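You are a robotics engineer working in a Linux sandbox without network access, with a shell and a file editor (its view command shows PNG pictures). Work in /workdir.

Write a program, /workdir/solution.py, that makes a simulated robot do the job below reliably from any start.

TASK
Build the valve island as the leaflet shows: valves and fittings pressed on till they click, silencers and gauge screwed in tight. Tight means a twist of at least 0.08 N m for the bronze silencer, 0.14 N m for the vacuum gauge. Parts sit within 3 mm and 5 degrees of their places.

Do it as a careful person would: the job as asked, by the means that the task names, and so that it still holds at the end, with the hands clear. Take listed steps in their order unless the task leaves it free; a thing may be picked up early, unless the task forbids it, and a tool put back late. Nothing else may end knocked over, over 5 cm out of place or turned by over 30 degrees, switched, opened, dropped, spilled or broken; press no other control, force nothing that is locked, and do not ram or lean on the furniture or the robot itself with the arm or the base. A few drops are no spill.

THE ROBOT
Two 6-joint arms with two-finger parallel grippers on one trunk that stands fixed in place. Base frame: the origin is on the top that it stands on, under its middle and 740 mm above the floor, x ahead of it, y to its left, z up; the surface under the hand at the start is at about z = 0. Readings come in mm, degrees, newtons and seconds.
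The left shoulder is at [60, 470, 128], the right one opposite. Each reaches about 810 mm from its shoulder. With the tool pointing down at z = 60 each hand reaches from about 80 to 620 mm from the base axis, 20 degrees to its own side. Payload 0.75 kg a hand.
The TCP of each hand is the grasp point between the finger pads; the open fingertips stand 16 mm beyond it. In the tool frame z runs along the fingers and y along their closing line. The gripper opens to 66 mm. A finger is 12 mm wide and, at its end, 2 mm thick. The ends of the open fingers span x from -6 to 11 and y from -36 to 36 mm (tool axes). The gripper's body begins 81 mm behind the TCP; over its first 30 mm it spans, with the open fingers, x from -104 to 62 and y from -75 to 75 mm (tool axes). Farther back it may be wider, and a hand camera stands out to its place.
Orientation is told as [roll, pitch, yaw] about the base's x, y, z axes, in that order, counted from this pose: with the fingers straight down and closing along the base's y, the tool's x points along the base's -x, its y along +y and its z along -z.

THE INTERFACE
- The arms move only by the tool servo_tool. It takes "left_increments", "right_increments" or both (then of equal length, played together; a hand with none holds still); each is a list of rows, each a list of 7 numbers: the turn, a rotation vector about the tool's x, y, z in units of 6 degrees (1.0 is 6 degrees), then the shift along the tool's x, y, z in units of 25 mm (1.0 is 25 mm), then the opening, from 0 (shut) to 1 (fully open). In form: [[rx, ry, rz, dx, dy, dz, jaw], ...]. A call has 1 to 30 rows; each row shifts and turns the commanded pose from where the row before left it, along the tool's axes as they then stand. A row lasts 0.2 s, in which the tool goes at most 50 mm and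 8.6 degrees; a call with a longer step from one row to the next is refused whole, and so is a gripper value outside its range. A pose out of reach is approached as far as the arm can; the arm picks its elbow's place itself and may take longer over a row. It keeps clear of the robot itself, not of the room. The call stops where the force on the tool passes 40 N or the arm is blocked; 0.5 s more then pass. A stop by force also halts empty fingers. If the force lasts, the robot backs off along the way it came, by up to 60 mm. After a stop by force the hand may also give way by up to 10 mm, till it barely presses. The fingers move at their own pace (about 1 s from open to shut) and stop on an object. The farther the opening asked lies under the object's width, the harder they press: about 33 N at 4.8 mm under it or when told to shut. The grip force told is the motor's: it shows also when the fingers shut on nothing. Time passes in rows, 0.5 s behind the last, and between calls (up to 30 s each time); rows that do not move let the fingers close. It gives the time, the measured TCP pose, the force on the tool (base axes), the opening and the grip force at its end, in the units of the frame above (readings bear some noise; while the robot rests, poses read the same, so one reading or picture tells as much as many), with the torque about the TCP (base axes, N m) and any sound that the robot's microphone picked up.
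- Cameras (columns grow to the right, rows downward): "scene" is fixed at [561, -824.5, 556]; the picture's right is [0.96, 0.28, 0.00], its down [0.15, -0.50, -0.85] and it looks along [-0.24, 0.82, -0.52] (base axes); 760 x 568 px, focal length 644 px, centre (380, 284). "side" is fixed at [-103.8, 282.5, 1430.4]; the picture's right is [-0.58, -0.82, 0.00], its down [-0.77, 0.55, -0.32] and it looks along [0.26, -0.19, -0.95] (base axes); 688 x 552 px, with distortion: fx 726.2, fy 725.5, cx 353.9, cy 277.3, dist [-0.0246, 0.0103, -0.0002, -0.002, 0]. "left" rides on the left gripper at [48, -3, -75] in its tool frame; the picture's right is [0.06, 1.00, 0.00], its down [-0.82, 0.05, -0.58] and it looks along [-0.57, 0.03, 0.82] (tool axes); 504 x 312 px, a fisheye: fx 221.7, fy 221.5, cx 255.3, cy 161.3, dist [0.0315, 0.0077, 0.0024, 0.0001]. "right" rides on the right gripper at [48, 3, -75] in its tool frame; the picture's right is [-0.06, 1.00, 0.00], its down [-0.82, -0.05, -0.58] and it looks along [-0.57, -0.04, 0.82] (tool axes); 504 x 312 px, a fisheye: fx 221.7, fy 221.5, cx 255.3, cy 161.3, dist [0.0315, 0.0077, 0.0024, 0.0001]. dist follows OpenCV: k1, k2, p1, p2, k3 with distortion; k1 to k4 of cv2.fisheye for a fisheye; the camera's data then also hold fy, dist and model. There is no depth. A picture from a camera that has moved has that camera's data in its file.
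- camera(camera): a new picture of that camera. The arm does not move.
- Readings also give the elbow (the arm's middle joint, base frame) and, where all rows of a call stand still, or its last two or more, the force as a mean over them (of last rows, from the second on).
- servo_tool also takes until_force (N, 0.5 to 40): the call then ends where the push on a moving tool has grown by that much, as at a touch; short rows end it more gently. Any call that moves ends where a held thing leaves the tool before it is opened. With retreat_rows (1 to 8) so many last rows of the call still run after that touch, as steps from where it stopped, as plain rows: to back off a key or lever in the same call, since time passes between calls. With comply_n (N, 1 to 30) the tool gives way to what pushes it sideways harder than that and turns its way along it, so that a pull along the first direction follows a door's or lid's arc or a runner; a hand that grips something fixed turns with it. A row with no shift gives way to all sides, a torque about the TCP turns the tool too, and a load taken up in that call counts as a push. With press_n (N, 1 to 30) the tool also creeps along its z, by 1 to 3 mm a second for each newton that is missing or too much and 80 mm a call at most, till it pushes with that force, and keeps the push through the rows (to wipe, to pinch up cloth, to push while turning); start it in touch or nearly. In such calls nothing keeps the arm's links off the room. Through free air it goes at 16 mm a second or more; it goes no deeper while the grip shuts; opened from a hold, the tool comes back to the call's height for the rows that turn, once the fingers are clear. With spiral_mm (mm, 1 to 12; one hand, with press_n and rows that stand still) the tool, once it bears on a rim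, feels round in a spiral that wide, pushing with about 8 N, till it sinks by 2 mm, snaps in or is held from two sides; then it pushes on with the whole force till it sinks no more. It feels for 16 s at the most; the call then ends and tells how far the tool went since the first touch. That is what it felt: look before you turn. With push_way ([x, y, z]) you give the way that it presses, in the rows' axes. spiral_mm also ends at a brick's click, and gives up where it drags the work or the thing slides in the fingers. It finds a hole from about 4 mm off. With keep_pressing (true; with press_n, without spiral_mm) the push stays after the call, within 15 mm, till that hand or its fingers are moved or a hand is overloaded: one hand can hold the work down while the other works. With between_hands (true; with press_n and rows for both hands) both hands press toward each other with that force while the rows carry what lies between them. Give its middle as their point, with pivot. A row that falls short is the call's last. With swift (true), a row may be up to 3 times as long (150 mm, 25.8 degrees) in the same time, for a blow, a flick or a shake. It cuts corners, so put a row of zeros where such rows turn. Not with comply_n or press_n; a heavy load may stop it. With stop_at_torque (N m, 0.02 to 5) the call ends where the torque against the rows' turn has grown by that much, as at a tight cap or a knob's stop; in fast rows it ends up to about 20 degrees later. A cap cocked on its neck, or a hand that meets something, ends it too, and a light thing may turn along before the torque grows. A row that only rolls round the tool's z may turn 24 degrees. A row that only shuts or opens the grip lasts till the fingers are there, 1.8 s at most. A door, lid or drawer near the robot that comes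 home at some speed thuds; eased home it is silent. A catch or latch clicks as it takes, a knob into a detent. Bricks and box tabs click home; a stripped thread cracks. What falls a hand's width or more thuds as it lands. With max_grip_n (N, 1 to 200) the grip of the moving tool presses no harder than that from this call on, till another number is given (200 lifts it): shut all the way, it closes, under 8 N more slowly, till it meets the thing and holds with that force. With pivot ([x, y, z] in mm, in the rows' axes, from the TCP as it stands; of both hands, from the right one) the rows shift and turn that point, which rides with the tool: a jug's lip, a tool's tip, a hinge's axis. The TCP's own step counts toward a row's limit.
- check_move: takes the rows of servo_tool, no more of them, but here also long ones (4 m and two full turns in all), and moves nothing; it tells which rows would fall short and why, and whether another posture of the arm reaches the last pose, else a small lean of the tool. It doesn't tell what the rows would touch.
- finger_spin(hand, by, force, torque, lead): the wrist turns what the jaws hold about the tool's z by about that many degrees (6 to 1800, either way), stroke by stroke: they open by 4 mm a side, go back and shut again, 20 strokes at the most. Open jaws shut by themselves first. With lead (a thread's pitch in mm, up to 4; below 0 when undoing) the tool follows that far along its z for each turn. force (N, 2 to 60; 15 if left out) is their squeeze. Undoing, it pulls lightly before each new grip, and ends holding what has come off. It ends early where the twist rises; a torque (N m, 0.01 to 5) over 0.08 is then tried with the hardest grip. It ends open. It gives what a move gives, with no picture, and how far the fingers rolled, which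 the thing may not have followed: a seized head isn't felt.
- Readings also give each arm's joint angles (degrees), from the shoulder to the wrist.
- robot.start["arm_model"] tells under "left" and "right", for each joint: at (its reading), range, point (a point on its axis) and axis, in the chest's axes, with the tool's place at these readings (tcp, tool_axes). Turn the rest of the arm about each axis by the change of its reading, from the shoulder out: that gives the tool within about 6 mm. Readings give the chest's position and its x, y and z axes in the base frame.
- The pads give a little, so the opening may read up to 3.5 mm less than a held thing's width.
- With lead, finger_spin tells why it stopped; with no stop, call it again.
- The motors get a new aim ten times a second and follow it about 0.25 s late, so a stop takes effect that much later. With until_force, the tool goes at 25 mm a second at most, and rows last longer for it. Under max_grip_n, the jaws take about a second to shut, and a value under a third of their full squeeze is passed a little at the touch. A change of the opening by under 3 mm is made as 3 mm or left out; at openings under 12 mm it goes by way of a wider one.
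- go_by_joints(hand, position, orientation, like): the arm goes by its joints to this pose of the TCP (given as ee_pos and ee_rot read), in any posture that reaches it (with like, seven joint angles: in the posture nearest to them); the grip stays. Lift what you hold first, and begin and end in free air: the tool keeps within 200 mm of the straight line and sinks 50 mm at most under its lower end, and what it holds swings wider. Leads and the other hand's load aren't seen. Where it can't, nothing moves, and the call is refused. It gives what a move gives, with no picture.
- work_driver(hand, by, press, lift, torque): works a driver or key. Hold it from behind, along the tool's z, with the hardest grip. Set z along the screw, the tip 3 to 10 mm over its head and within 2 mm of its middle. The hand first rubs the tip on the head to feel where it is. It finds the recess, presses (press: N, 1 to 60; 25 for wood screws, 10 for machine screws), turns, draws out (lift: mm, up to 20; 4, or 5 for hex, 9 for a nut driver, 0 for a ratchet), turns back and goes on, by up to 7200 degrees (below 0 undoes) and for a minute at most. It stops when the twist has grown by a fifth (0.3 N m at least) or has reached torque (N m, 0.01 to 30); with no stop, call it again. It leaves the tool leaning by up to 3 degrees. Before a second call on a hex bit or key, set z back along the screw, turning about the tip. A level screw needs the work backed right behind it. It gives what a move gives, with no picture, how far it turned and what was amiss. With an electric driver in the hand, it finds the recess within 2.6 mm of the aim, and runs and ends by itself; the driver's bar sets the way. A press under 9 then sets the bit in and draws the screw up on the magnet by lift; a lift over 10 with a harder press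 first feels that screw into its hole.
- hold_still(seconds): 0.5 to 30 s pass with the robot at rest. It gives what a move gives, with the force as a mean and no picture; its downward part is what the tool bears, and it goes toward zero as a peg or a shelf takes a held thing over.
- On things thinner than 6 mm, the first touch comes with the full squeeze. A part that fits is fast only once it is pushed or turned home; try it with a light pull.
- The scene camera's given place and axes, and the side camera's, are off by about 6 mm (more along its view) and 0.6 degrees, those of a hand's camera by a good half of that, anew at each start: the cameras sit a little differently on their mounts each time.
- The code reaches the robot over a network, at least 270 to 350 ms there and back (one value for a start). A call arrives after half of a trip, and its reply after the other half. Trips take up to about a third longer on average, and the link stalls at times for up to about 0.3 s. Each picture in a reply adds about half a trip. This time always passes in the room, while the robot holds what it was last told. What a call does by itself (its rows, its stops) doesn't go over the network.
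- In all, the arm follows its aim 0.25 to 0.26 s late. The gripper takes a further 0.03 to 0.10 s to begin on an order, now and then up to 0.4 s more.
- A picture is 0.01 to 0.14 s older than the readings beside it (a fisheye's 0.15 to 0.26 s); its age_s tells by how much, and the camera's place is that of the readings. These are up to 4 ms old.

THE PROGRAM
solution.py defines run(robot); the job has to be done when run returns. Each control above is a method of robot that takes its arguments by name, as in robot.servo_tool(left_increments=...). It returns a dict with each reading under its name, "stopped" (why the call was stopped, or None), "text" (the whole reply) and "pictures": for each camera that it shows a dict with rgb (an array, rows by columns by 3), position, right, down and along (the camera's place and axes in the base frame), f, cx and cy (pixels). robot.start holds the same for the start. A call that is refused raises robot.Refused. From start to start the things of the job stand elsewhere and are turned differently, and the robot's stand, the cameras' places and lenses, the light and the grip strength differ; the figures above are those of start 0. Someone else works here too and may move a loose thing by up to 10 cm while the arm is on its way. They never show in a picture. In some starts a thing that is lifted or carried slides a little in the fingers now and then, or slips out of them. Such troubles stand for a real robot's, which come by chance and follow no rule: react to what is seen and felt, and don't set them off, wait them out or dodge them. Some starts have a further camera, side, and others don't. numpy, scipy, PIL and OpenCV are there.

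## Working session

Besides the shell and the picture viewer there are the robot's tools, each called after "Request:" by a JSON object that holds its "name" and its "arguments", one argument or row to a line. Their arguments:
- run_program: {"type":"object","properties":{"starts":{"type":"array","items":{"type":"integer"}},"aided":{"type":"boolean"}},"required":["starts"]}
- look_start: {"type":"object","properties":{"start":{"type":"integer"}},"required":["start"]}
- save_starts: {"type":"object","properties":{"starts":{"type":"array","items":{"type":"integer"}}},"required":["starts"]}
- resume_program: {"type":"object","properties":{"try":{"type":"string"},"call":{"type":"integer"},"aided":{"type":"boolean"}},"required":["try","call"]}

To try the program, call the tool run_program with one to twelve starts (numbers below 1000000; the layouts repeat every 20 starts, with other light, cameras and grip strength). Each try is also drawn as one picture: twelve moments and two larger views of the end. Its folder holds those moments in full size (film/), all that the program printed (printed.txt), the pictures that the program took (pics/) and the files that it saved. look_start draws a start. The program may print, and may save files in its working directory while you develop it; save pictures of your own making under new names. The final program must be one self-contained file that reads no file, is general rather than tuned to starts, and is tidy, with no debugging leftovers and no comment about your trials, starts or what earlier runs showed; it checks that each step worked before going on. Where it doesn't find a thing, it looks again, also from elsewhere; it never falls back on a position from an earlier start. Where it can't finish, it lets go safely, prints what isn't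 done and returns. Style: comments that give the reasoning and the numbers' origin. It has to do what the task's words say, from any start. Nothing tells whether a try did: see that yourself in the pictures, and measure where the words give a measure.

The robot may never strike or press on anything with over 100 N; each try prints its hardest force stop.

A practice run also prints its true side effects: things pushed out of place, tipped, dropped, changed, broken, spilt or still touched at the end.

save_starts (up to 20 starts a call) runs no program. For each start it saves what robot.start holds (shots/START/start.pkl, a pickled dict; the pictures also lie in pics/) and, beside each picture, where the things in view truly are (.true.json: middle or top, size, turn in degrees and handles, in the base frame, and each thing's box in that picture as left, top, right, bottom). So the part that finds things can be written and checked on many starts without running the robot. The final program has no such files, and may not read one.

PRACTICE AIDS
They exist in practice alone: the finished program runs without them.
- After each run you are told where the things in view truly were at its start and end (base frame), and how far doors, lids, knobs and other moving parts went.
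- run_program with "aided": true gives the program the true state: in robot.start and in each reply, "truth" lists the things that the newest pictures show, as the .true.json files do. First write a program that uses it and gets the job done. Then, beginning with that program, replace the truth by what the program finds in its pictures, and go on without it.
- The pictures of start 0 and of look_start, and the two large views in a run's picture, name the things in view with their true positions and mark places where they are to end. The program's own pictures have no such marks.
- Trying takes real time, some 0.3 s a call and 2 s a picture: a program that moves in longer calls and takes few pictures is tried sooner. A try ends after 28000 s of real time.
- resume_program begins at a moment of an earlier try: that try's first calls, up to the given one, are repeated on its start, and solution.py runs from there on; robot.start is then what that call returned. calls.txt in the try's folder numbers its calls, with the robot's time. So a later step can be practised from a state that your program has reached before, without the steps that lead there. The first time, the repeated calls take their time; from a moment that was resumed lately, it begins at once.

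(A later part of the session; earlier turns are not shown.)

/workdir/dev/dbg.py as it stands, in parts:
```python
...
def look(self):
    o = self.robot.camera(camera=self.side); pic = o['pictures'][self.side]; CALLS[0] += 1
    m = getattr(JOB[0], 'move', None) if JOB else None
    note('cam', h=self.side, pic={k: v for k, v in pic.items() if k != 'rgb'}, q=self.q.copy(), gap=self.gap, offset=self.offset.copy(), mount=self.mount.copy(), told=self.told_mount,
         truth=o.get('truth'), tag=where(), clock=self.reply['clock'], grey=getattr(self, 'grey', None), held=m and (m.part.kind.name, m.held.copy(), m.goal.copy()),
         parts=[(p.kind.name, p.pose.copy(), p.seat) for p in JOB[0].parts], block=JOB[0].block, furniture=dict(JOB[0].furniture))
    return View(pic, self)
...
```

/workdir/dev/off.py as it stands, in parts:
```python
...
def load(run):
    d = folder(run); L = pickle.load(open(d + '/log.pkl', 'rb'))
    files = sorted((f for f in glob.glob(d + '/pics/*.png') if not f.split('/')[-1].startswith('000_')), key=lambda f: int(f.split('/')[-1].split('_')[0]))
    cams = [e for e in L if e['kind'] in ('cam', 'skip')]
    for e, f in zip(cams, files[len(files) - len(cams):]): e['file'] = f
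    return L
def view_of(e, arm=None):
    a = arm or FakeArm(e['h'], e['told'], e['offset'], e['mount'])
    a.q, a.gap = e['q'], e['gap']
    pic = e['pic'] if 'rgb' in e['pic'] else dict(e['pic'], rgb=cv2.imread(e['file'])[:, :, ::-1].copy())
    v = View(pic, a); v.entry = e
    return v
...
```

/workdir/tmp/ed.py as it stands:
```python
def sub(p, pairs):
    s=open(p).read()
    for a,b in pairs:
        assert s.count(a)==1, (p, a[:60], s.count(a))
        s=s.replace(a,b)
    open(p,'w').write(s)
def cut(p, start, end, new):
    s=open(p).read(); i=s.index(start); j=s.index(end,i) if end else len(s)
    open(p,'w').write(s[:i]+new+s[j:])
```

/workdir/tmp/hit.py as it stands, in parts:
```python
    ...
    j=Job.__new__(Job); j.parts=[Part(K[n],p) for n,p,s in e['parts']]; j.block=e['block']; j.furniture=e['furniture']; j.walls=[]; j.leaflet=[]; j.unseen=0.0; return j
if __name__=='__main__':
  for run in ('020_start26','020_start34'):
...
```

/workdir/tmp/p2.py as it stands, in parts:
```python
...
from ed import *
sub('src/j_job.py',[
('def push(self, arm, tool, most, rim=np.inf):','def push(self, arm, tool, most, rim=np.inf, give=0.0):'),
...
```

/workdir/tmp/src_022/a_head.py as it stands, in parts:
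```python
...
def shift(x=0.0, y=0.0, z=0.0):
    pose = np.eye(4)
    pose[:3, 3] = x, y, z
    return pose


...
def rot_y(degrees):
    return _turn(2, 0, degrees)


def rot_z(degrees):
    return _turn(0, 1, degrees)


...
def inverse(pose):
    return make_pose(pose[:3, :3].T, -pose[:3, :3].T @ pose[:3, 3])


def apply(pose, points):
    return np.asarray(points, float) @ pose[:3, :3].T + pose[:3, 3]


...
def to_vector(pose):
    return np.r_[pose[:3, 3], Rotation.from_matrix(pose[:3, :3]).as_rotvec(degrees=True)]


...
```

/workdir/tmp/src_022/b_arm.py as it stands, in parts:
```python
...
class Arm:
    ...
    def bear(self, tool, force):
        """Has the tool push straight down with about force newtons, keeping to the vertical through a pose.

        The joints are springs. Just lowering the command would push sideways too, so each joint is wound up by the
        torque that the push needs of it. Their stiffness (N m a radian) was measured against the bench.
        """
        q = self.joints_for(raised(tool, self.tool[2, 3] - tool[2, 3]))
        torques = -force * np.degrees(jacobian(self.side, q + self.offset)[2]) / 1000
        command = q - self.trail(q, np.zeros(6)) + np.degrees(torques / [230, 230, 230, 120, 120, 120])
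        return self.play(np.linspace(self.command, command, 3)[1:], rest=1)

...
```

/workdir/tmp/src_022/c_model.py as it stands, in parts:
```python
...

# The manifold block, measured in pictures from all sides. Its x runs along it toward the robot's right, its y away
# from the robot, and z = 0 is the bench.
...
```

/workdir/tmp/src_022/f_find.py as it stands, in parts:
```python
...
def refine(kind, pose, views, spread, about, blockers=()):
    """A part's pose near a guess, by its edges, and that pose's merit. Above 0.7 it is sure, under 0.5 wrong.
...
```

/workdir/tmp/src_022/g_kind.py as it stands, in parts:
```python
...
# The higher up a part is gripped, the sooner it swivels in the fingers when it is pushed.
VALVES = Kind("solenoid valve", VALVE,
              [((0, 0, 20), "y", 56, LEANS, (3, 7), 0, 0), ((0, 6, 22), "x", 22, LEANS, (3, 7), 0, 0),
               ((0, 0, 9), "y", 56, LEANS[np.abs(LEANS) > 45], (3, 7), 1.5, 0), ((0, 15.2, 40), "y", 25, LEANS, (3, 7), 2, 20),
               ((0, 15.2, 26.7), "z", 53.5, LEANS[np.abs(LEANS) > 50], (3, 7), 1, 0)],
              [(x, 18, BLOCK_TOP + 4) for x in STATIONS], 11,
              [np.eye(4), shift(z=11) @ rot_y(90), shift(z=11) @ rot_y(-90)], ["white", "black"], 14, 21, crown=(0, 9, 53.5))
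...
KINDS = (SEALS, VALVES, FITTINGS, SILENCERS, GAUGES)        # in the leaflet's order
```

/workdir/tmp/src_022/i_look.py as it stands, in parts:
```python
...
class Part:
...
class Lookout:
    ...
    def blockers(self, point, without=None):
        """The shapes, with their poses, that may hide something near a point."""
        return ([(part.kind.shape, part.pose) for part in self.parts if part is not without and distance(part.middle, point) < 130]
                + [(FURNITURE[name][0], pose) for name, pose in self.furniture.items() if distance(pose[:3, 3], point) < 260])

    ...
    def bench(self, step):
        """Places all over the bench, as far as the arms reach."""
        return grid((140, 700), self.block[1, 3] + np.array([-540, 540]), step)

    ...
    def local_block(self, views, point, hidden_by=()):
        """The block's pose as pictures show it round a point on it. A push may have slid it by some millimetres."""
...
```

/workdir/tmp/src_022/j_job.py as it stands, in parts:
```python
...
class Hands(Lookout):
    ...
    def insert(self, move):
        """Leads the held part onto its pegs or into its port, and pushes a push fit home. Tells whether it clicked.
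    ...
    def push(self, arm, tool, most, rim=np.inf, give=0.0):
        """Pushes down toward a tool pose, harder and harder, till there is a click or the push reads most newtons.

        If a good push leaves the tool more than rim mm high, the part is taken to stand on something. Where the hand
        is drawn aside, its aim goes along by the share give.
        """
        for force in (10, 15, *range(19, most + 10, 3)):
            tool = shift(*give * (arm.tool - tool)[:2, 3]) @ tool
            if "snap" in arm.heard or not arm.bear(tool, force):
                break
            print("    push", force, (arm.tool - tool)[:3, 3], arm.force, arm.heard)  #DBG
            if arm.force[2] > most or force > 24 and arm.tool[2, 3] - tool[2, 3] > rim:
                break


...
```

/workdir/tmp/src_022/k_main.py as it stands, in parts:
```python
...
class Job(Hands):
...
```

```bash
cd /workdir && cat > tmp/p3.py <<'E'
import sys; sys.path.insert(0,'tmp')
from ed import *
sub('src/b_arm.py',[
('''        torque that the push needs of it. Their stiffness (N m a radian) was measured against the bench.
''','''        torque that the push needs of it. Their stiffness (N m a radian) is a fit to the readings of 600 pushes, in
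        which the shoulder gave way by a further 0.3 degrees.
'''),
('''np.degrees(torques / [230, 230, 230, 120, 120, 120])''','''np.degrees(torques / [230, 215, 325, 80, 115, 15]) + [0, 0.3, 0, 0, 0, 0]'''),
])
sub('src/j_job.py',[('force > 24 and','force > 21 and')])
E
python3 tmp/p3.py; ./build.sh dev/dbg.py; cat > tmp/tilt_data.py <<'E'
import sys; sys.path.insert(0,'dev')
from off import *
import io, contextlib
K={k.name:k for k in KINDS}
def cases(run):
    L=load(run); cams=[e for e in L if e['kind']=='cam']; i=0
    while i<len(cams):
        e=cams[i]; tag='glance' if 'glance' in e['tag'] else 'inspect' if 'inspect' in e['tag'] else None
        grp=[e]
        while tag=='inspect' and i+1<len(cams) and 'inspect' in cams[i+1]['tag'] and cams[i+1]['clock']-cams[i]['clock']<15: i+=1; grp.append(cams[i])
        i+=1
        if not tag: continue
        seated=[p for p in e['parts'] if p[2] is not None]
        top=max(seated,key=lambda p:(list(K).index(p[0]),p[2]))
        if top[0]!='solenoid valve': continue
        j=Job.__new__(Job); j.block=e['block']; j.furniture=e['furniture']; j.parts=[]; j.walls=[]; j.leaflet=[]; j.unseen=0.0
        for n,p,s in e['parts']:
            P=Part(K[n],p); P.seat=s; j.parts.append(P)
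            if n==top[0] and s==top[2]: part=P
        T=[t for g in grp for t in g['truth']]
        b=[t for t in T if t['name']=='manifold block']; t=min([t for t in T if t['name']==top[0]],key=lambda t:np.linalg.norm(t['centre']-part.middle),default=None)
        if not b or t is None or np.linalg.norm(t['centre']-part.middle)>15: continue
        c=apply(inverse(shift(*b[0]['centre'][:2])@rot_z(b[0]['yaw'])@VALVES.seats[part.seat]),t['centre'])
        V=[view_of(g) for g in grp]
        for v,g in zip(V,grp): v.arm.grey=g['grey']
        yield tag,j,part,V,t.get('tilt',0),c
if __name__=='__main__':
    for run in sys.argv[1:]:
        for tag,j,part,V,tilt,c in cases(run):
            with contextlib.redirect_stdout(io.StringIO()): seat=j.local_block(V,part.middle)@VALVES.seats[part.seat]
            bl=j.blockers(part.middle,part)
            p0,m0=refine(VALVES,seat,V,(1,1,3,3,3,12) if tag=='glance' else (3,3,3,6,6,12),shift(*VALVES.middle),bl); o0=inverse(seat)@p0
            fits=[refine(VALVES,seat@rot_y(a),V,(0.4,0.7,2,2,6,2),np.eye(4),bl) for a in (-6,-3,0,3,6)]
            p1,m1=max(fits,key=lambda f:f[1]); o1=inverse(seat)@p1
            top=lambda o:np.degrees(apply(o,[0,15,53.5])[0]/53.5)
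            print(run[-2:],tag[0],len(V),part.seat,'true',tilt,'%.1f'%c[0],'| old %.1f top %.1f m %.2f | new %.1f top %.1f m %.2f'%(to_vector(o0)[4],top(o0),m0,to_vector(o1)[4],top(o1),m1),np.round([to_vector(inverse(seat)@f[0])[4] for f in fits],1),flush=True)
E
(python3 tmp/tilt_data.py 022_start5{2,3,4,5,6} 021_start4{3,4,5} > tmp/t_a.txt &  python3 tmp/tilt_data.py 022_start5{7,8,9} 022_start6{0,1} 021_start4{6,8,9} 021_start51 > tmp/t_b.txt; wait); cat tmp/t_a.txt tmp/t_b.txt | awk '$6>=2' | sort -k2,2 -k6,6n; echo; cat tmp/t_a.txt tmp/t_b.txt | awk '$6<2{n[$2]++; a[$2]+=$10^2; b[$2]+=$12^2; c[$2]+=$17^2; d[$2]+=$19^2; if ($19^2>6.25) print} END{for(k in n) print k,n[k],sqrt(a[k]/n[k]),sqrt(b[k]/n[k]),sqrt(c[k]/n[k]),sqrt(d[k]/n[k])}'
```

```text
45 g 1 1 true 2 1.0 | old -0.1 top 0.1 m 1.04 | new -0.0 top 0.1 m 1.06 [-0.2 -0.2 -0.2 -0.   1.5]
45 g 1 1 true 2 1.0 | old -0.5 top 1.2 m 0.86 | new 1.3 top 1.1 m 1.01 [-8.5  1.3  1.3  1.3  4.1]
45 g 1 1 true 2 1.0 | old 1.3 top 1.5 m 1.04 | new 1.5 top 1.5 m 1.04 [-5.3  1.5  1.5  1.5  1.5]
56 g 1 2 true 2 0.7 | old 1.8 top -0.5 m 1.05 | new -0.1 top -0.6 m 0.99 [-0.1 -0.  -0.1  0.1  0.6]
58 g 1 3 true 2 0.3 | old 1.1 top 1.1 m 0.94 | new 1.5 top 0.9 m 1.00 [-8.   1.4  1.5  1.5  2.4]
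61 g 1 1 true 2 0.7 | old 0.1 top 1.5 m 1.00 | new 1.3 top 1.4 m 1.01 [-6.4  1.   1.3  1.1  3.1]
61 g 1 3 true 2 0.7 | old 0.2 top 1.0 m 0.95 | new 0.5 top 0.9 m 0.97 [-7.7  0.5  0.5  0.5  5.1]
46 g 1 0 true 3 1.7 | old 2.4 top 2.3 m 0.81 | new 2.7 top 2.5 m 0.83 [-4.5  2.7  2.7  2.7  2.7]
46 g 1 0 true 3 1.7 | old 3.0 top 2.4 m 1.08 | new 2.4 top 2.4 m 1.09 [-5.1  2.4  2.4  2.4  2.4]
46 g 1 0 true 3 1.7 | old 4.5 top 3.6 m 0.99 | new 4.1 top 3.4 m 0.99 [-3.9  4.   4.1  4.1  4.8]
48 g 1 0 true 3 1.2 | old -1.0 top 0.4 m 0.91 | new 2.5 top 2.1 m 1.06 [1.  0.5 0.5 2.5 2.5]
48 g 1 0 true 3 1.2 | old 3.1 top 2.9 m 1.05 | new 3.2 top 3.1 m 1.04 [-4.7 -3.6  3.2  3.2  3.2]
48 g 1 0 true 3 1.2 | old 3.7 top 0.8 m 1.01 | new -0.2 top -0.4 m 0.89 [-0.2 -0.1  0.3  0.7  1.2]
49 g 1 1 true 3 1.3 | old 1.2 top 2.1 m 0.81 | new 1.8 top 2.3 m 0.80 [-4.5 -3.5  1.8  3.1  2.9]
49 g 1 1 true 3 1.3 | old 3.3 top 3.0 m 0.94 | new 3.2 top 3.0 m 0.94 [-7.5 -3.1  3.2  3.2  3.2]
49 g 1 1 true 3 1.3 | old 3.4 top 3.6 m 0.87 | new 3.6 top 3.8 m 0.87 [-5.4 -3.5  3.6  3.6  3.6]
52 g 1 1 true 3 0.1 | old -1.5 top 0.4 m 0.85 | new 0.3 top 0.2 m 1.01 [0.1 0.3 0.3 0.2 6.7]
54 g 1 2 true 3 0.7 | old 1.3 top 2.6 m 0.80 | new 2.6 top 2.6 m 0.91 [-7.8 -1.7  2.6  2.6  2.6]
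57 g 1 2 true 3 1.5 | old 0.9 top 2.9 m 0.87 | new 3.5 top 3.1 m 1.02 [-7.6 -3.9  3.2  3.2  3.5]
43 g 1 0 true 4 1.8 | old 3.2 top 1.9 m 0.99 | new 3.2 top 2.6 m 0.95 [-2.   3.   3.1  3.1  3.2]
43 g 1 0 true 4 1.8 | old 3.5 top 2.5 m 1.03 | new 3.5 top 2.9 m 1.02 [2.7 3.5 3.5 3.6 3.6]
43 g 1 0 true 4 1.8 | old 4.8 top 3.4 m 1.03 | new 4.3 top 3.2 m 1.02 [-5.   4.2  4.3  4.2  4.2]
44 g 1 2 true 4 2.0 | old 3.3 top 3.3 m 0.96 | new 3.2 top 3.0 m 0.93 [-4.9 -1.5  3.2  3.2  3.4]
44 g 1 2 true 4 2.0 | old 3.4 top 3.1 m 1.02 | new 3.4 top 3.2 m 1.02 [-7.5 -5.2  3.4  3.4  3.4]
44 g 1 2 true 4 2.0 | old 3.6 top 3.6 m 0.95 | new 3.7 top 3.7 m 0.96 [-7.9  3.1  3.6  3.7  3.7]
45 g 1 0 true 4 1.0 | old 3.4 top 3.0 m 1.04 | new 3.4 top 3.0 m 1.04 [-2.8  1.4  3.4  3.4  3.4]
45 g 1 0 true 4 1.0 | old 3.8 top 3.0 m 1.04 | new 3.6 top 3.0 m 1.04 [-0.8 -0.6  3.6  3.6  7.6]
45 g 1 0 true 4 1.0 | old 4.0 top 2.3 m 0.99 | new 2.5 top 2.0 m 0.97 [2.2 2.5 2.8 2.9 3.5]
48 g 1 3 true 4 1.6 | old 1.1 top 2.9 m 0.85 | new 3.3 top 3.2 m 0.97 [-4.4 -3.1  3.3  3.3  4. ]
48 g 1 3 true 4 1.6 | old 2.6 top 2.5 m 1.07 | new 2.4 top 2.5 m 1.08 [-2.8  2.4  2.5  2.4  2.5]
48 g 1 3 true 4 1.6 | old 3.1 top 2.9 m 0.99 | new 3.0 top 2.9 m 0.99 [-6.   1.2  3.   3.   3. ]
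44 g 1 0 true 5 2.0 | old -1.7 top 1.0 m 0.77 | new 4.8 top 4.1 m 0.95 [4.2 4.8 4.8 3.6 3.9]
44 g 1 0 true 5 2.0 | old 4.7 top 4.3 m 0.92 | new 4.8 top 4.3 m 0.97 [-3.6 -3.4  4.8  4.8  4.8]
44 g 1 0 true 5 2.0 | old 5.0 top 4.3 m 1.02 | new 5.1 top 4.5 m 1.01 [-6.5 -1.4  5.1  5.1  5.1]
52 g 1 0 true 5 1.7 | old 2.6 top 3.4 m 0.90 | new 2.9 top 3.3 m 0.92 [-6.  -2.2  2.9  2.9  4.6]
57 g 1 0 true 5 2.2 | old 4.4 top 3.3 m 0.85 | new 4.4 top 4.0 m 0.84 [-0.9  3.4  4.1  4.3  4.4]
58 g 1 1 true 5 2.3 | old 1.5 top 3.0 m 0.86 | new 3.3 top 3.6 m 0.82 [-5.8 -3.8  3.2  3.2  3.3]
44 g 1 1 true 6 2.0 | old -0.2 top 0.4 m 0.58 | new 3.6 top 4.1 m 0.93 [-4.9 -4.7  1.1  3.6  3.6]
44 g 1 1 true 6 2.0 | old 4.6 top 4.6 m 1.12 | new 4.6 top 4.6 m 1.09 [-6.9 -4.4  4.6  4.6  4.5]
44 g 1 1 true 6 2.0 | old 5.0 top 4.7 m 1.09 | new 4.9 top 4.7 m 1.10 [-5.7 -1.   4.9  4.8  4.8]
56 g 1 0 true 7 2.7 | old 6.8 top 5.2 m 0.95 | new 6.1 top 5.4 m 0.90 [-3.1  6.1  6.3  6.3  6.2]
57 g 1 3 true 7 2.7 | old -1.4 top 0.0 m 0.49 | new 5.0 top 5.5 m 0.91 [-7.9 -1.5  1.7  5.   5.7]
59 g 1 0 true 8 3.3 | old 5.4 top 5.0 m 0.89 | new 5.5 top 5.4 m 0.91 [-6.   5.5  6.   7.   7.6]
53 i 2 0 true 2 -0.7 | old -1.0 top -0.9 m 0.79 | new -1.1 top -0.9 m 0.81 [-7.2 -1.1 -0.9 -0.8  3.9]
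58 i 2 0 true 2 -0.7 | old -1.0 top -0.6 m 0.96 | new -0.9 top -0.5 m 0.96 [-1.6 -0.9 -0.9 -0.9  4.1]
53 i 2 1 true 4 -1.7 | old -3.9 top -3.8 m 0.82 | new -3.8 top -3.8 m 0.83 [-3.9 -3.8 -3.8 -1.5  3.7]
52 i 2 0 true 5 1.7 | old 4.5 top 4.4 m 0.96 | new 4.5 top 4.4 m 0.96 [-6.1 -0.8  4.5  4.5  4.5]
57 i 2 0 true 5 2.2 | old 4.0 top 3.6 m 1.02 | new 4.0 top 3.6 m 1.01 [-2.7 -2.7  3.9  4.   4. ]
58 i 2 1 true 5 2.3 | old 2.2 top 3.4 m 0.76 | new 5.0 top 4.3 m 0.81 [-6.3  2.3  2.8  5.   5. ]
56 i 2 0 true 7 2.7 | old 0.4 top 2.3 m 0.65 | new 6.2 top 5.1 m 0.83 [-4.5  1.8  4.2  6.2  6.2]
57 i 2 3 true 7 2.7 | old 6.1 top 5.3 m 0.77 | new 7.2 top 6.9 m 0.77 [-6.  -3.6  5.9  7.2  7.2]
59 i 2 0 true 8 3.3 | old 6.6 top 6.1 m 0.77 | new 7.9 top 7.5 m 0.92 [-9.9 -1.5  6.5  7.9  7.9]
52 i 2 1 true 9 2.4 | old -2.6 top -0.8 m 0.44 | new 5.6 top 5.5 m 0.60 [-3.7 -1.7 -0.7  5.5  5.6]

51 g 1 1 true 1 0.5 | old 4.0 top 2.5 m 0.97 | new 4.0 top 2.9 m 0.93 [-1.9 -1.7  2.1  4.   5.5]
i 39 1.06362 0.655939 0.694299 0.589437
g 57 1.39755 0.891185 1.04906 0.887931
```

```bash
cd /workdir && ls && wc -l src/*
```

```text
build.sh
dev
pics
runs
shots
solution.py
src
start0
tmp
   105 src/a_head.py
   299 src/b_arm.py
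   190 src/c_model.py
   271 src/d_view.py
   210 src/e_room.py
   165 src/f_find.py
    90 src/g_kind.py
   119 src/h_plan.py
   360 src/i_look.py
   179 src/j_job.py
   300 src/k_main.py
  2288 total
```

```bash
cd /workdir && cat src/k_main*
```

```text
# ---------------------------------------------------------------- the job

THREAD = 1080       # degrees from where a thread catches to where its part is tight


class Job(Hands):
    def build(self):
        for attempts_left in (2, 1, 0):
            try:
                self.survey()
                break
            except SETBACKS as trouble:
                print("Trouble: %s." % trouble)
                if not attempts_left:
                    raise
        self.focus = self.block[:3, 3]      # where the work is going on
        self.note_state()  #DBG
        self.assemble()

    def assemble(self):
        """Fills the seats in the leaflet's order. Each round does the next thing that the seat's state calls for."""
        for kind in KINDS:
            for number in range(len(kind.seats)):
                troubles = 0
                while not self.is_done(kind, number):
                    try:
                        part = self.on_seat(kind, number)
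                        if self.move:
                            raise Trouble("a %s is still in the hand" % self.move.part.kind.name)
                        if part is None:
                            self.bring(kind, number)
                        elif not part.checked:
                            self.inspect(part)
                        elif kind.twist:
                            self.screw(part)
                        else:
                            self.press_from_above(part)
                    except SETBACKS as trouble:
                        isinstance(trouble, Trouble) or print("Error", __import__("traceback").format_exc())  #DBG
                        print("Trouble: %s." % trouble)
                        troubles += 1
                        if troubles > 10:
                            raise
                        self.recover()
                    self.note_state()  #DBG

    def on_seat(self, kind, number):
        return next((part for part in self.parts if part.kind is kind and part.seat == number), None)

    def is_done(self, kind, number):
        part = self.on_seat(kind, number)
        return part is not None and part.fast and part.checked

    def choose(self, kind, number):
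        """The next move toward filling a seat, with the part that is easiest to bring there."""
        def plan(part):
            return plan_move(self.arms, part, self.block @ kind.seats[number], self.room(without=part), self.spots(part))

        if any(map(self.missing, KINDS[:KINDS.index(kind) + 1])):
            self.review(self.block[:3, 3], 1000)
        loose = [part for part in self.parts if part.kind is kind and part.seat is None]
        moves = {part: plan(part) for part in loose}
        while moves:
            part = min(loose, key=lambda part: moves[part].cost if moves[part] else 1000 + len(part.views))
            if part.views:
                break
            self.focus = part.middle
            self.examine(part)
            moves[part] = plan(part)
            if moves[part]:
                break
        if not moves or not moves[part]:
            raise Trouble("no %s can be gripped" % kind.name)
        return moves[part]

    def bring(self, kind, number):
        """Makes one move: a part goes to the seat, or to a place on the bench from where it can be gripped better."""
        move = self.choose(kind, number)
        part, arm = move.part, move.arm
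        a, b = part.pose @ inverse(move.held), move.goal @ inverse(move.held)  #DBG
        print("MOVE", kind.name, number, arm.side, "seat" if move.to_seat else "bench", "cost %.1f" % move.cost, move.width, move.gap, "leans", np.degrees(np.arccos(np.clip([-a[2, 2], -b[2, 2]], -1, 1))).round(), "t", arm.reply["clock"])  #DBG
        self.focus = part.middle
        self.pick(move)
        self.focus = move.goal[:3, 3]
        if not move.to_seat or not move.aim([self.block @ kind.seats[number]], self.room(without=part)):
            self.set_down(move, [] if move.to_seat else [move.goal])
            return
        part.clicked = self.insert(move)
        self.let_go(move)
        # A valve can click while it is askew by some degrees, and stay so. It still has to be pressed level.
        part.fast = kind is SEALS or kind is FITTINGS and part.clicked
        part.seat, part.pressed, part.turned = number, 0, 0
        part.pose = self.block @ kind.seats[number] @ shift(z=0 if part.fast or part.clicked else 3)
        self.glance(part, arm)

    def measure_on_seat(self, part, views, measure):
        """A part's pose in the frame of its seat, as the same pictures show both, and the merit of that fit."""
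        kind = part.kind
        seat = self.local_block(views, part.middle) @ kind.seats[part.seat]
        guess = seat @ inverse(self.block @ kind.seats[part.seat]) @ part.pose
        pose, merit = measure(guess)
        off = min((inverse(seat) @ pose @ twin for twin in kind.twins), key=lambda off: np.linalg.norm(to_vector(off)[3:]))
        print("    on seat", kind.name, len(views), round(merit, 2), to_vector(off))  #DBG
        return off, merit

    def glance(self, part, arm):
        """Checks a part on its seat in one picture from where the hand is. Any doubt is left to inspect()."""
        kind, views, part.checked = part.kind, [arm.look()], False
        off, merit = self.measure_on_seat(part, views, lambda guess: refine(
            kind, guess, views, (1, 1, 3, 3, 3, 12), shift(*kind.middle), self.blockers(part.middle, part)))
        if merit > 0.7 and kind.apart(off, shift(z=off[2, 3])) < 3 and off[2, 3] < (2 if part.fast else kind.travel - 2.7):
            part.pose, part.checked = self.block @ kind.seats[part.seat] @ off, True

    def inspect(self, part):
        """Checks a part on its seat in pictures from two sides.

        It has to sit within 3 mm and 5 degrees. Its pegs or its port see to that once it is right down and level.
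        A valve's tilt is measured to 1.5 degrees; one that three presses have not changed is an error of measurement.
        """
        kind, self.focus = part.kind, part.middle
        views = self.look_closely(part.middle, 2)
        off, merit = self.measure_on_seat(part, views, lambda guess: self.measure(part, views, guess))
        if merit > 0.45:
            part.pose = self.block @ kind.seats[part.seat] @ off
        if merit < 0.45 or off[2, 3] > kind.travel - 1 or kind.apart(off, shift(z=off[2, 3])) > 7:
            part.seat, part.fast = None, False
            raise Trouble("a %s is not on its seat" % kind.name)
        part.checked = True
        askew = kind is VALVES and part.pressed < 3 and angle_between(off[:3, 2], UP) > 3.5
        if part.fast and (off[2, 3] > 2.5 or askew):
            part.fast = False
            raise Trouble("a %s is not right down" % kind.name)

    def press_from_above(self, part):
        """Presses a part home with the shut fingertips. Far from its shoulder, an arm has to lean the tool for that."""
        kind, room = part.kind, self.room(without=part)
        seat = self.block @ kind.seats[part.seat]
        height = part.pose[2, 3] - seat[2, 3]
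        # Leaning fingertips touch with their lower corner, 5 mm from their middle.
        leaning = np.array([rot_y(lean) @ FINGERS_DOWN @ shift(*-FINGERTIP) @ shift(x=5 * np.sign(lean)) for lean in range(-30, 31, 10)])
        tools = (shift(*apply(raised(seat, height), kind.crown)) @ AZIMUTHS[:, None] @ leaning).reshape(-1, 4, 4)
        # Of like ways, that is taken to which an arm has the shortest way.
        costs = np.array([rate(arm, tools, 0, room)[0] + np.nan_to_num(np.abs(arm.joints_for(tools) - arm.q).max(1)) / 120
                          + angle_between(tools[:, :3, 2], -UP) / 10 for arm in self.arms])
        if not np.isfinite(costs.min()):
            raise Trouble("a %s can't be reached from above" % kind.name)
        arm, tool = self.arms[costs.min(1).argmin()], tools[costs.min(0).argmin()]
        print("PRESS", kind.name, part.seat, arm.side, "cost %.1f lean %.0f" % (costs.min(), angle_between(tool[:3, 2], -UP)), "t", arm.reply["clock"])  #DBG
        room, self.focus = self.room(), part.middle
        self.take_turn(arm, room)
        arm.set_gap(arm.gap, max_grip_n=200)
        room.travel(arm, arm.joints_for(raised(tool, hover_height(room, tool, 0)[0])), 0)
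        arm.funnel(raised(tool, 4), -UP)
        arm.heard.clear()
        part.checked = False
        arm.descend(raised(tool, -2 - height * (kind is SEALS)))
        if kind is not SEALS:
            # As a part comes level, its top moves aside by some millimetres.
            self.push(arm, tool, 24 if part.clicked and not part.pressed else 30, give=0.5)
        arm.relax()
        self.withdraw(arm)
        part.clicked, part.pressed = part.clicked or "snap" in arm.heard, part.pressed + 1
        # Push fits go home under 30 N at the most. So one that has not clicked now is fast if it is right down.
        part.fast, part.pose = True, seat

    def screw(self, part):
        """Screws a part in, stroke by stroke, with the tool straight down on its axis."""
        kind, room = part.kind, self.room(without=part)
        width, rolls = kind.widths[0], np.arange(-160, 161, 10)
        # The fingertips reach 12 mm below the part's top.
        place = shift(*(self.block @ kind.seats[part.seat])[:2, 3], apply(part.pose, kind.crown)[2] - 12)
        options = []
        for arm in self.arms:
            tool = place @ rot_z(heading(place[:3, 3] - shoulder_of(arm.side))) @ FINGERS_DOWN @ shift(z=-FINGERTIP[2])
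            tools = np.array([tool @ rot_z(roll) for roll in rolls])
            free = room.allows(arm, arm.joints_for(tools)) & room.clear(tools, width + 8, Room.GRADES[2])
            options += [(rolls[last] - rolls[first], -distance(place[:3, 3], shoulder_of(arm.side)), arm, tools[first])
                        for first in range(len(rolls)) for last in range(first, len(rolls)) if free[first:last + 1].all()]
        span, _, arm, tool = max(options, key=lambda option: option[:2], default=[0] * 4)
        if span < 60:
            raise Trouble("there is no room to turn a %s" % kind.name)
        room, self.focus, part.checked = self.room(), part.middle, False
        self.take_turn(arm, room)
        room.travel(arm, arm.joints_for(raised(tool, hover_height(room, tool, width + 8)[0] + 10)), width + 10)
        tool[:2, 3] = (self.local_block([arm.look()], place[:3, 3]) @ kind.seats[part.seat])[:2, 3]
        arm.funnel(raised(tool, 15), -UP, np.zeros(3))
        arm.nudge(tool[:3, 3] - arm.tool[:3, 3])
        print("SCREW", kind.name, arm.side, span, arm.tool[:3, 3] - tool[:3, 3], "t", arm.reply["clock"])  #DBG
        try:
            part.fast = self.run_down(arm, part, tool, span)
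        finally:
            arm.relax()
            arm.set_gap(width + 10)
            self.withdraw(arm)
        if not part.fast:
            raise Trouble("a %s does not get tight" % kind.name)
        part.pose = self.block @ kind.seats[part.seat]
        self.glance(part, arm)

    def run_down(self, arm, part, tool, span):
        """Turns a part by strokes of up to span degrees from a tool pose. Tells whether it has got tight.

        The threads have three turns of 1 mm. Fingers that slip on a tight part can drag the block about, so the
        long strokes end 40 degrees short of that, and the rest is felt for by small steps.
        """
        kind, wrist, idle, first = part.kind, arm.command[5], [], part.turned
        width = kind.widths[0]

        def shut(squeeze):
            arm.set_gap(0, rows=3, max_grip_n=squeeze)
            if abs(arm.gap - width + 1) > 3.5:
                raise Trouble("the fingers missed a %s" % kind.name)

        def turn_back():
            arm.relax()
            arm.set_gap(width + 10)
            idle.append(-arm.roll((wrist - arm.command[5]) * SIGN[arm.side]))       # the wrist's own friction
            miss = raised(tool, (min(first, THREAD) - min(part.turned, THREAD)) / 360)[:3, 3] - arm.tool[:3, 3]
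            print("    back %.2f" % idle[-1], -miss)  #DBG
            if np.linalg.norm(miss * [1, 1, 0.5]) > 1.5:
                arm.nudge(0.8 * miss)
                arm.relax()

        while part.turned < first + THREAD + 360:
            stroke = min(span, THREAD - 40 - part.turned)
            if stroke > 0:
                shut(kind.clutch)       # a light grip slips before the thread can come to harm
                twist = arm.roll(stroke)
                print("    stroke", stroke, arm.gap, round(twist, 2), arm.tool[:3, 3] - tool[:3, 3], arm.force, *arm.heard)  #DBG
                part.turned += stroke
                if stroke > span - 100:
                    turn_back()
                if part.turned < THREAD - 40 and twist - np.mean(idle or [0]) < 0.11:
                    continue
            shut(200)
            left = span - abs(arm.command[5] - wrist) if part.turned >= THREAD - 40 else 24
            if self.tighten(arm, part, np.mean(idle or [0]), left):
                return True
            turn_back()
        return False

    def tighten(self, arm, part, idle, degrees):
        """Turns on by small steps, for so many degrees at most, till the twist is safely over what counts as tight.

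        A thread runs at 0.03 N m, and a twist reads true to 0.02. Even the hardest grip slips at 0.2 to 0.3 N m on a
        silencer and at 0.7 on the gauge, which their threads bear.
        """
        twists = [0] * 6
        for _ in range(int(degrees / 8)):
            twists.append(arm.roll(8) - idle)
            part.turned += 8
            print("      tighten %d %.2f" % (part.turned, twists[-1]), *arm.heard)  #DBG
            # Where a weak grip slips early, the mean of many readings needs less of a margin.
            if min(twists[-2:]) > 2 * part.kind.twist or twists[-1] > 3 * part.kind.twist or np.mean(twists[-6:]) > 1.5 * part.kind.twist:
                return True
        return False

    def empty_hands(self):
        """Ends any push, and lays down a part that is still held."""
        move = self.move
        for arm in self.arms:
            arm.relax()
        if move and not self.holds(move):
            self.move, self.focus = None, apply(move.arm.tool, FINGERTIP)
            self.parts.remove(move.part)
        elif move:
            self.withdraw(move.arm, move.load, self.room(without=move.part))
            self.set_down(move)

    def recover(self):
        """Gets the hands free and empty, and looks at the place where the trouble was."""
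        try:
            self.empty_hands()
            self.review(self.focus, 150)
        except SETBACKS as trouble:
            isinstance(trouble, Trouble) or print("Error", __import__("traceback").format_exc())  #DBG
            print("Trouble: %s." % trouble)

    def finish(self):
        """Takes both hands clear, and prints what is not done."""
        for step in (self.empty_hands, *(lambda arm=arm: self.park(arm, self.room()) for arm in self.arms)):
            try:
                step()
            except SETBACKS as trouble:
                print("Trouble: %s." % trouble)
        undone = ["%s %d" % (kind.name, number + 1) for kind in KINDS for number in range(len(kind.seats))
                  if not self.is_done(kind, number)]
        print("Not done: %s." % ", ".join(undone) if undone else "The valve island is built.")


def run(robot):
    job = Job(robot)
    try:
        job.build()
    except SETBACKS as trouble:
        isinstance(trouble, Trouble) or print("Error", __import__("traceback").format_exc())  #DBG
        print("Giving up: %s." % trouble)
    job.finish()
```

```bash
cd /workdir && cat src/j_job*
```

```text
# ---------------------------------------------------------------- handling the parts

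GRIP_HOLDS = 27     # N. A part slides in the fingers under a harder push; push fits click at about 20.


class Hands(Lookout):
    """Takes parts up and puts them down. move is the move whose part is in a hand, if any."""

    def __init__(self, robot):
        super().__init__(robot)
        self.move = None

    def spots(self, part):
        """Free places on the bench: one that both arms reach well."""
        return self.room(without=part).free_spots([(240, 0)])

    def holds(self, move):
        """Whether the fingers stand at the part's width. Their pads give by up to 3.5 mm."""
        return -4.5 < move.arm.gap - move.width < 2.5

    def look_in_hand(self, move):
        """Measures how the part sits in the hand, and returns the picture."""
        if not self.holds(move):
            raise Trouble("a %s has slipped out of the fingers" % move.part.kind.name)
        view = move.arm.look()
        held, merit = track(move.part.kind, move.held, view)
        print("    in hand", round(merit, 2), apply(held, move.part.kind.middle) - apply(move.held, move.part.kind.middle), "tilt %.1f" % np.degrees(np.arccos(min(1, held[:3, 2] @ move.held[:3, 2]))), move.arm.gap)  #DBG
        if merit < 0.35:
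            raise Trouble("a %s is not made out in the hand" % move.part.kind.name)
        move.held = held
        return view

    def withdraw(self, arm, load=None, room=None):
        """Takes a hand straight up till it is free, or as far as the arm can."""
        tool = arm.tool
        way = raised(np.tile(tool, (4, 1, 1)), hover_height(room or self.room(), tool, arm.gap, load) * [0.3, 0.5, 0.75, 1], way_out(tool))
        for goal in way[np.isfinite(arm.joints_for(way)).all(1)][-1:]:
            arm.glide(goal, rest=1)

    def pick(self, move):
        part, arm, kind, room = move.part, move.arm, move.part.kind, self.room()
        tool = part.pose @ inverse(move.held)
        way = way_out(tool)
        self.take_turn(arm, room)
        room.travel(arm, arm.joints_for(raised(tool, hover_height(room, tool, move.gap)[0] + 5, way)), move.gap)

        # Someone may have moved the part meanwhile.
        view, about, blockers = arm.look(), shift(*kind.middle), self.blockers(part.middle, part)
        pose, merit = refine(kind, part.pose, [view], (1, 1, 1, 2, 2, 2), about, blockers)
        print("    hover", round(merit, 2), round(kind.apart(pose, part.pose), 1))  #DBG
        if merit < 0.3 or kind.apart(pose, part.pose) > 4:
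            raise Trouble("a %s is not where it was" % kind.name)
        part.pose = fit_edges(part.views + 2 * [view], kind.shape, pose, (1, 1, 1, 2, 2, 2), (3, 2), about, blockers)[0]
        tool, part.views = part.pose @ inverse(move.held), []

        arm.failures.append(tool)       # till the part is seen in the hand
        arm.funnel(raised(tool, max(4, -room.spare(tool, move.gap, (6, 1, 6, 3))[0]), way), -way)
        if arm.descend(raised(tool, 0.3, way), way) > 3.2:
            raise Trouble("the fingers met something beside a %s" % kind.name)
        arm.set_gap(0, rows=3, max_grip_n=kind.squeeze)
        print("    shut", arm.gap, move.width, apply(arm.tool, FINGERTIP) - apply(tool, FINGERTIP))  #DBG
        if not self.holds(move):
            arm.set_gap(max(move.gap, arm.gap + 4), rows=2)
            raise Trouble("the fingers missed a %s" % kind.name)
        # The fingers centre the part between them; any other miss of the hand stays.
        self.move, move.held = move, shift(*(inverse(arm.tool) @ tool)[:3, 3] * [1, 0, 1]) @ move.held
        self.withdraw(arm, move.load, self.room(without=part))
        self.look_in_hand(move)
        arm.failures.pop()

    def carry(self, move, least):
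        """Carries the held part to hover at least so high over its goal."""
        room, tool = self.room(without=move.part), move.goal @ inverse(move.held)
        height = hover_height(room, tool, move.width, move.load, least)[0]
        room.travel(move.arm, move.arm.joints_for(raised(tool, height)), load=move.load)

    def let_go(self, move):
        move.part.pose = move.arm.tool @ move.held
        move.arm.set_gap(move.gap, rows=2)
        self.move = None
        self.withdraw(move.arm)

    def set_down(self, move, goals=()):
        """Lays the held part on the bench: at one of the goals, or else in any way that the grip allows."""
        arm, part, room = move.arm, move.part, self.room(without=move.part)
        move.to_seat, spots = False, self.spots(part)
        if not (len(goals) and move.aim(goals, room)) and not move.aim(resting_poses(part.kind, spots), room):
            move.goal = shift(*spots[0] - apply(arm.tool, FINGERTIP) + [0, 0, 20]) @ arm.tool @ move.held
        self.carry(move, 20)
        try:
            self.look_in_hand(move)
            by_feel = 7
        except Trouble:
            by_feel = 20
        tool = aligned(part.kind, arm.tool, move.held, move.goal)
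        fingers = np.vstack(both_fingers(FINGER[0], move.gap))
        tool = raised(tool, max(-apply(tool, move.load)[:, 2].min(), 1.5 - apply(tool, fingers)[:, 2].min()))
        arm.glide(raised(tool, by_feel))
        arm.descend(raised(tool, -0.5), step=5.0)
        print("    set", apply(arm.tool, move.load)[:, 2].min(), arm.force)  #DBG
        self.let_go(move)

    def insert(self, move):
        """Leads the held part onto its pegs or into its port, and pushes a push fit home. Tells whether it clicked.

        Pictures place it to about a millimetre, which is more than its play. So if it stays on the rim, the robot
        feels for the hole; if that fails too, the part is lifted and measured again.
        """
        arm, kind = move.arm, move.part.kind
        seat, inside = inverse(self.block) @ move.goal, kind.travel - 2.7

        def miss():
            return apply(arm.tool, tip) - apply(tool, tip)

        for attempt in range(4):
            move.goal = self.block @ seat
            self.carry(move, kind.travel + 18)
            view = self.look_in_hand(move)
            goal = self.local_block([view], move.goal[:3, 3], [(kind.shape, view.tool @ move.held)]) @ seat
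            tool = aligned(kind, arm.tool, move.held, goal)
            if not self.room(without=move.part).clear(raised(tool, kind.drop), move.width, Room.GRADES[0])[0]:
                raise Trouble("a %s has turned too far in the fingers" % kind.name)
            tip = apply(move.held, [0, 0, -kind.travel * kind.is_round])        # the part's end that goes first
            for _ in range(2):
                if np.linalg.norm(arm.funnel(raised(tool, kind.travel + 2), -UP, tip)[:2]) < 1:
                    break
            arm.heard.clear()
            arm.descend(raised(tool, kind.drop), UP, tip)
            # A valve's pegs resist from their very tips, so only a push tells whether they have found their holes.
            if kind is VALVES:
                self.push(arm, tool, GRIP_HOLDS, inside)
            if miss()[2] > inside and kind is not SEALS:
                arm.relax()
                arm.seek(3 + attempt % 2)
                print("    after seek", miss(), arm.force)  #DBG
                tool = shift(*miss()[:2]) @ tool
                if kind is VALVES:
                    self.push(arm, tool, GRIP_HOLDS, inside)
            if kind is FITTINGS and miss()[2] < inside:
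                self.push(arm, shift(*miss()[:2]) @ tool, GRIP_HOLDS)
            entered = miss()[2] < inside
            arm.relax()
            if "snap" in arm.heard or entered and kind not in (VALVES, FITTINGS):
                return "snap" in arm.heard
            if entered:
                # The hand may have sunk only because the part gave way in the fingers. But one that is on its way in
                # (a valve with both holes, 16 mm from its middle) may be wedged, and is better pressed on than pulled.
                self.look_in_hand(move)
                off = inverse(goal) @ arm.tool @ move.held
                print("    no click", to_vector(off))  #DBG
                if off[2, 3] + 16 * np.linalg.norm(off[2, :2]) < kind.travel - 1.5:
                    return False
            arm.glide(raised(arm.tool, 18 + max(kind.travel - miss()[2], 0)))
        raise Trouble("a %s does not go in" % kind.name)

    def push(self, arm, tool, most, rim=np.inf, give=0.0):
        """Pushes down toward a tool pose, harder and harder, till there is a click or the push reads most newtons.

        If a good push leaves the tool more than rim mm high, the part is taken to stand on something. Where the hand
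        is drawn aside, its aim goes along by the share give.
        """
        for force in (10, 15, *range(19, most + 10, 3)):
            tool = shift(*give * (arm.tool - tool)[:2, 3]) @ tool
            if "snap" in arm.heard or not arm.bear(tool, force):
                break
            print("    push", force, (arm.tool - tool)[:3, 3], arm.force, arm.heard)  #DBG
            if arm.force[2] > most or force > 21 and arm.tool[2, 3] - tool[2, 3] > rim:
                break


def aligned(kind, tool, held, goal):
    """The tool pose nearest to tool that brings a part, held at this pose in the tool's frame, to goal."""
    if kind.is_round:
        pose = tool @ held
        turn = Rotation.align_vectors([goal[:3, 2]], [pose[:3, 2]])[0].as_matrix()
        goal = make_pose(turn @ pose[:3, :3], goal[:3, 3])
    return goal @ inverse(held)
```

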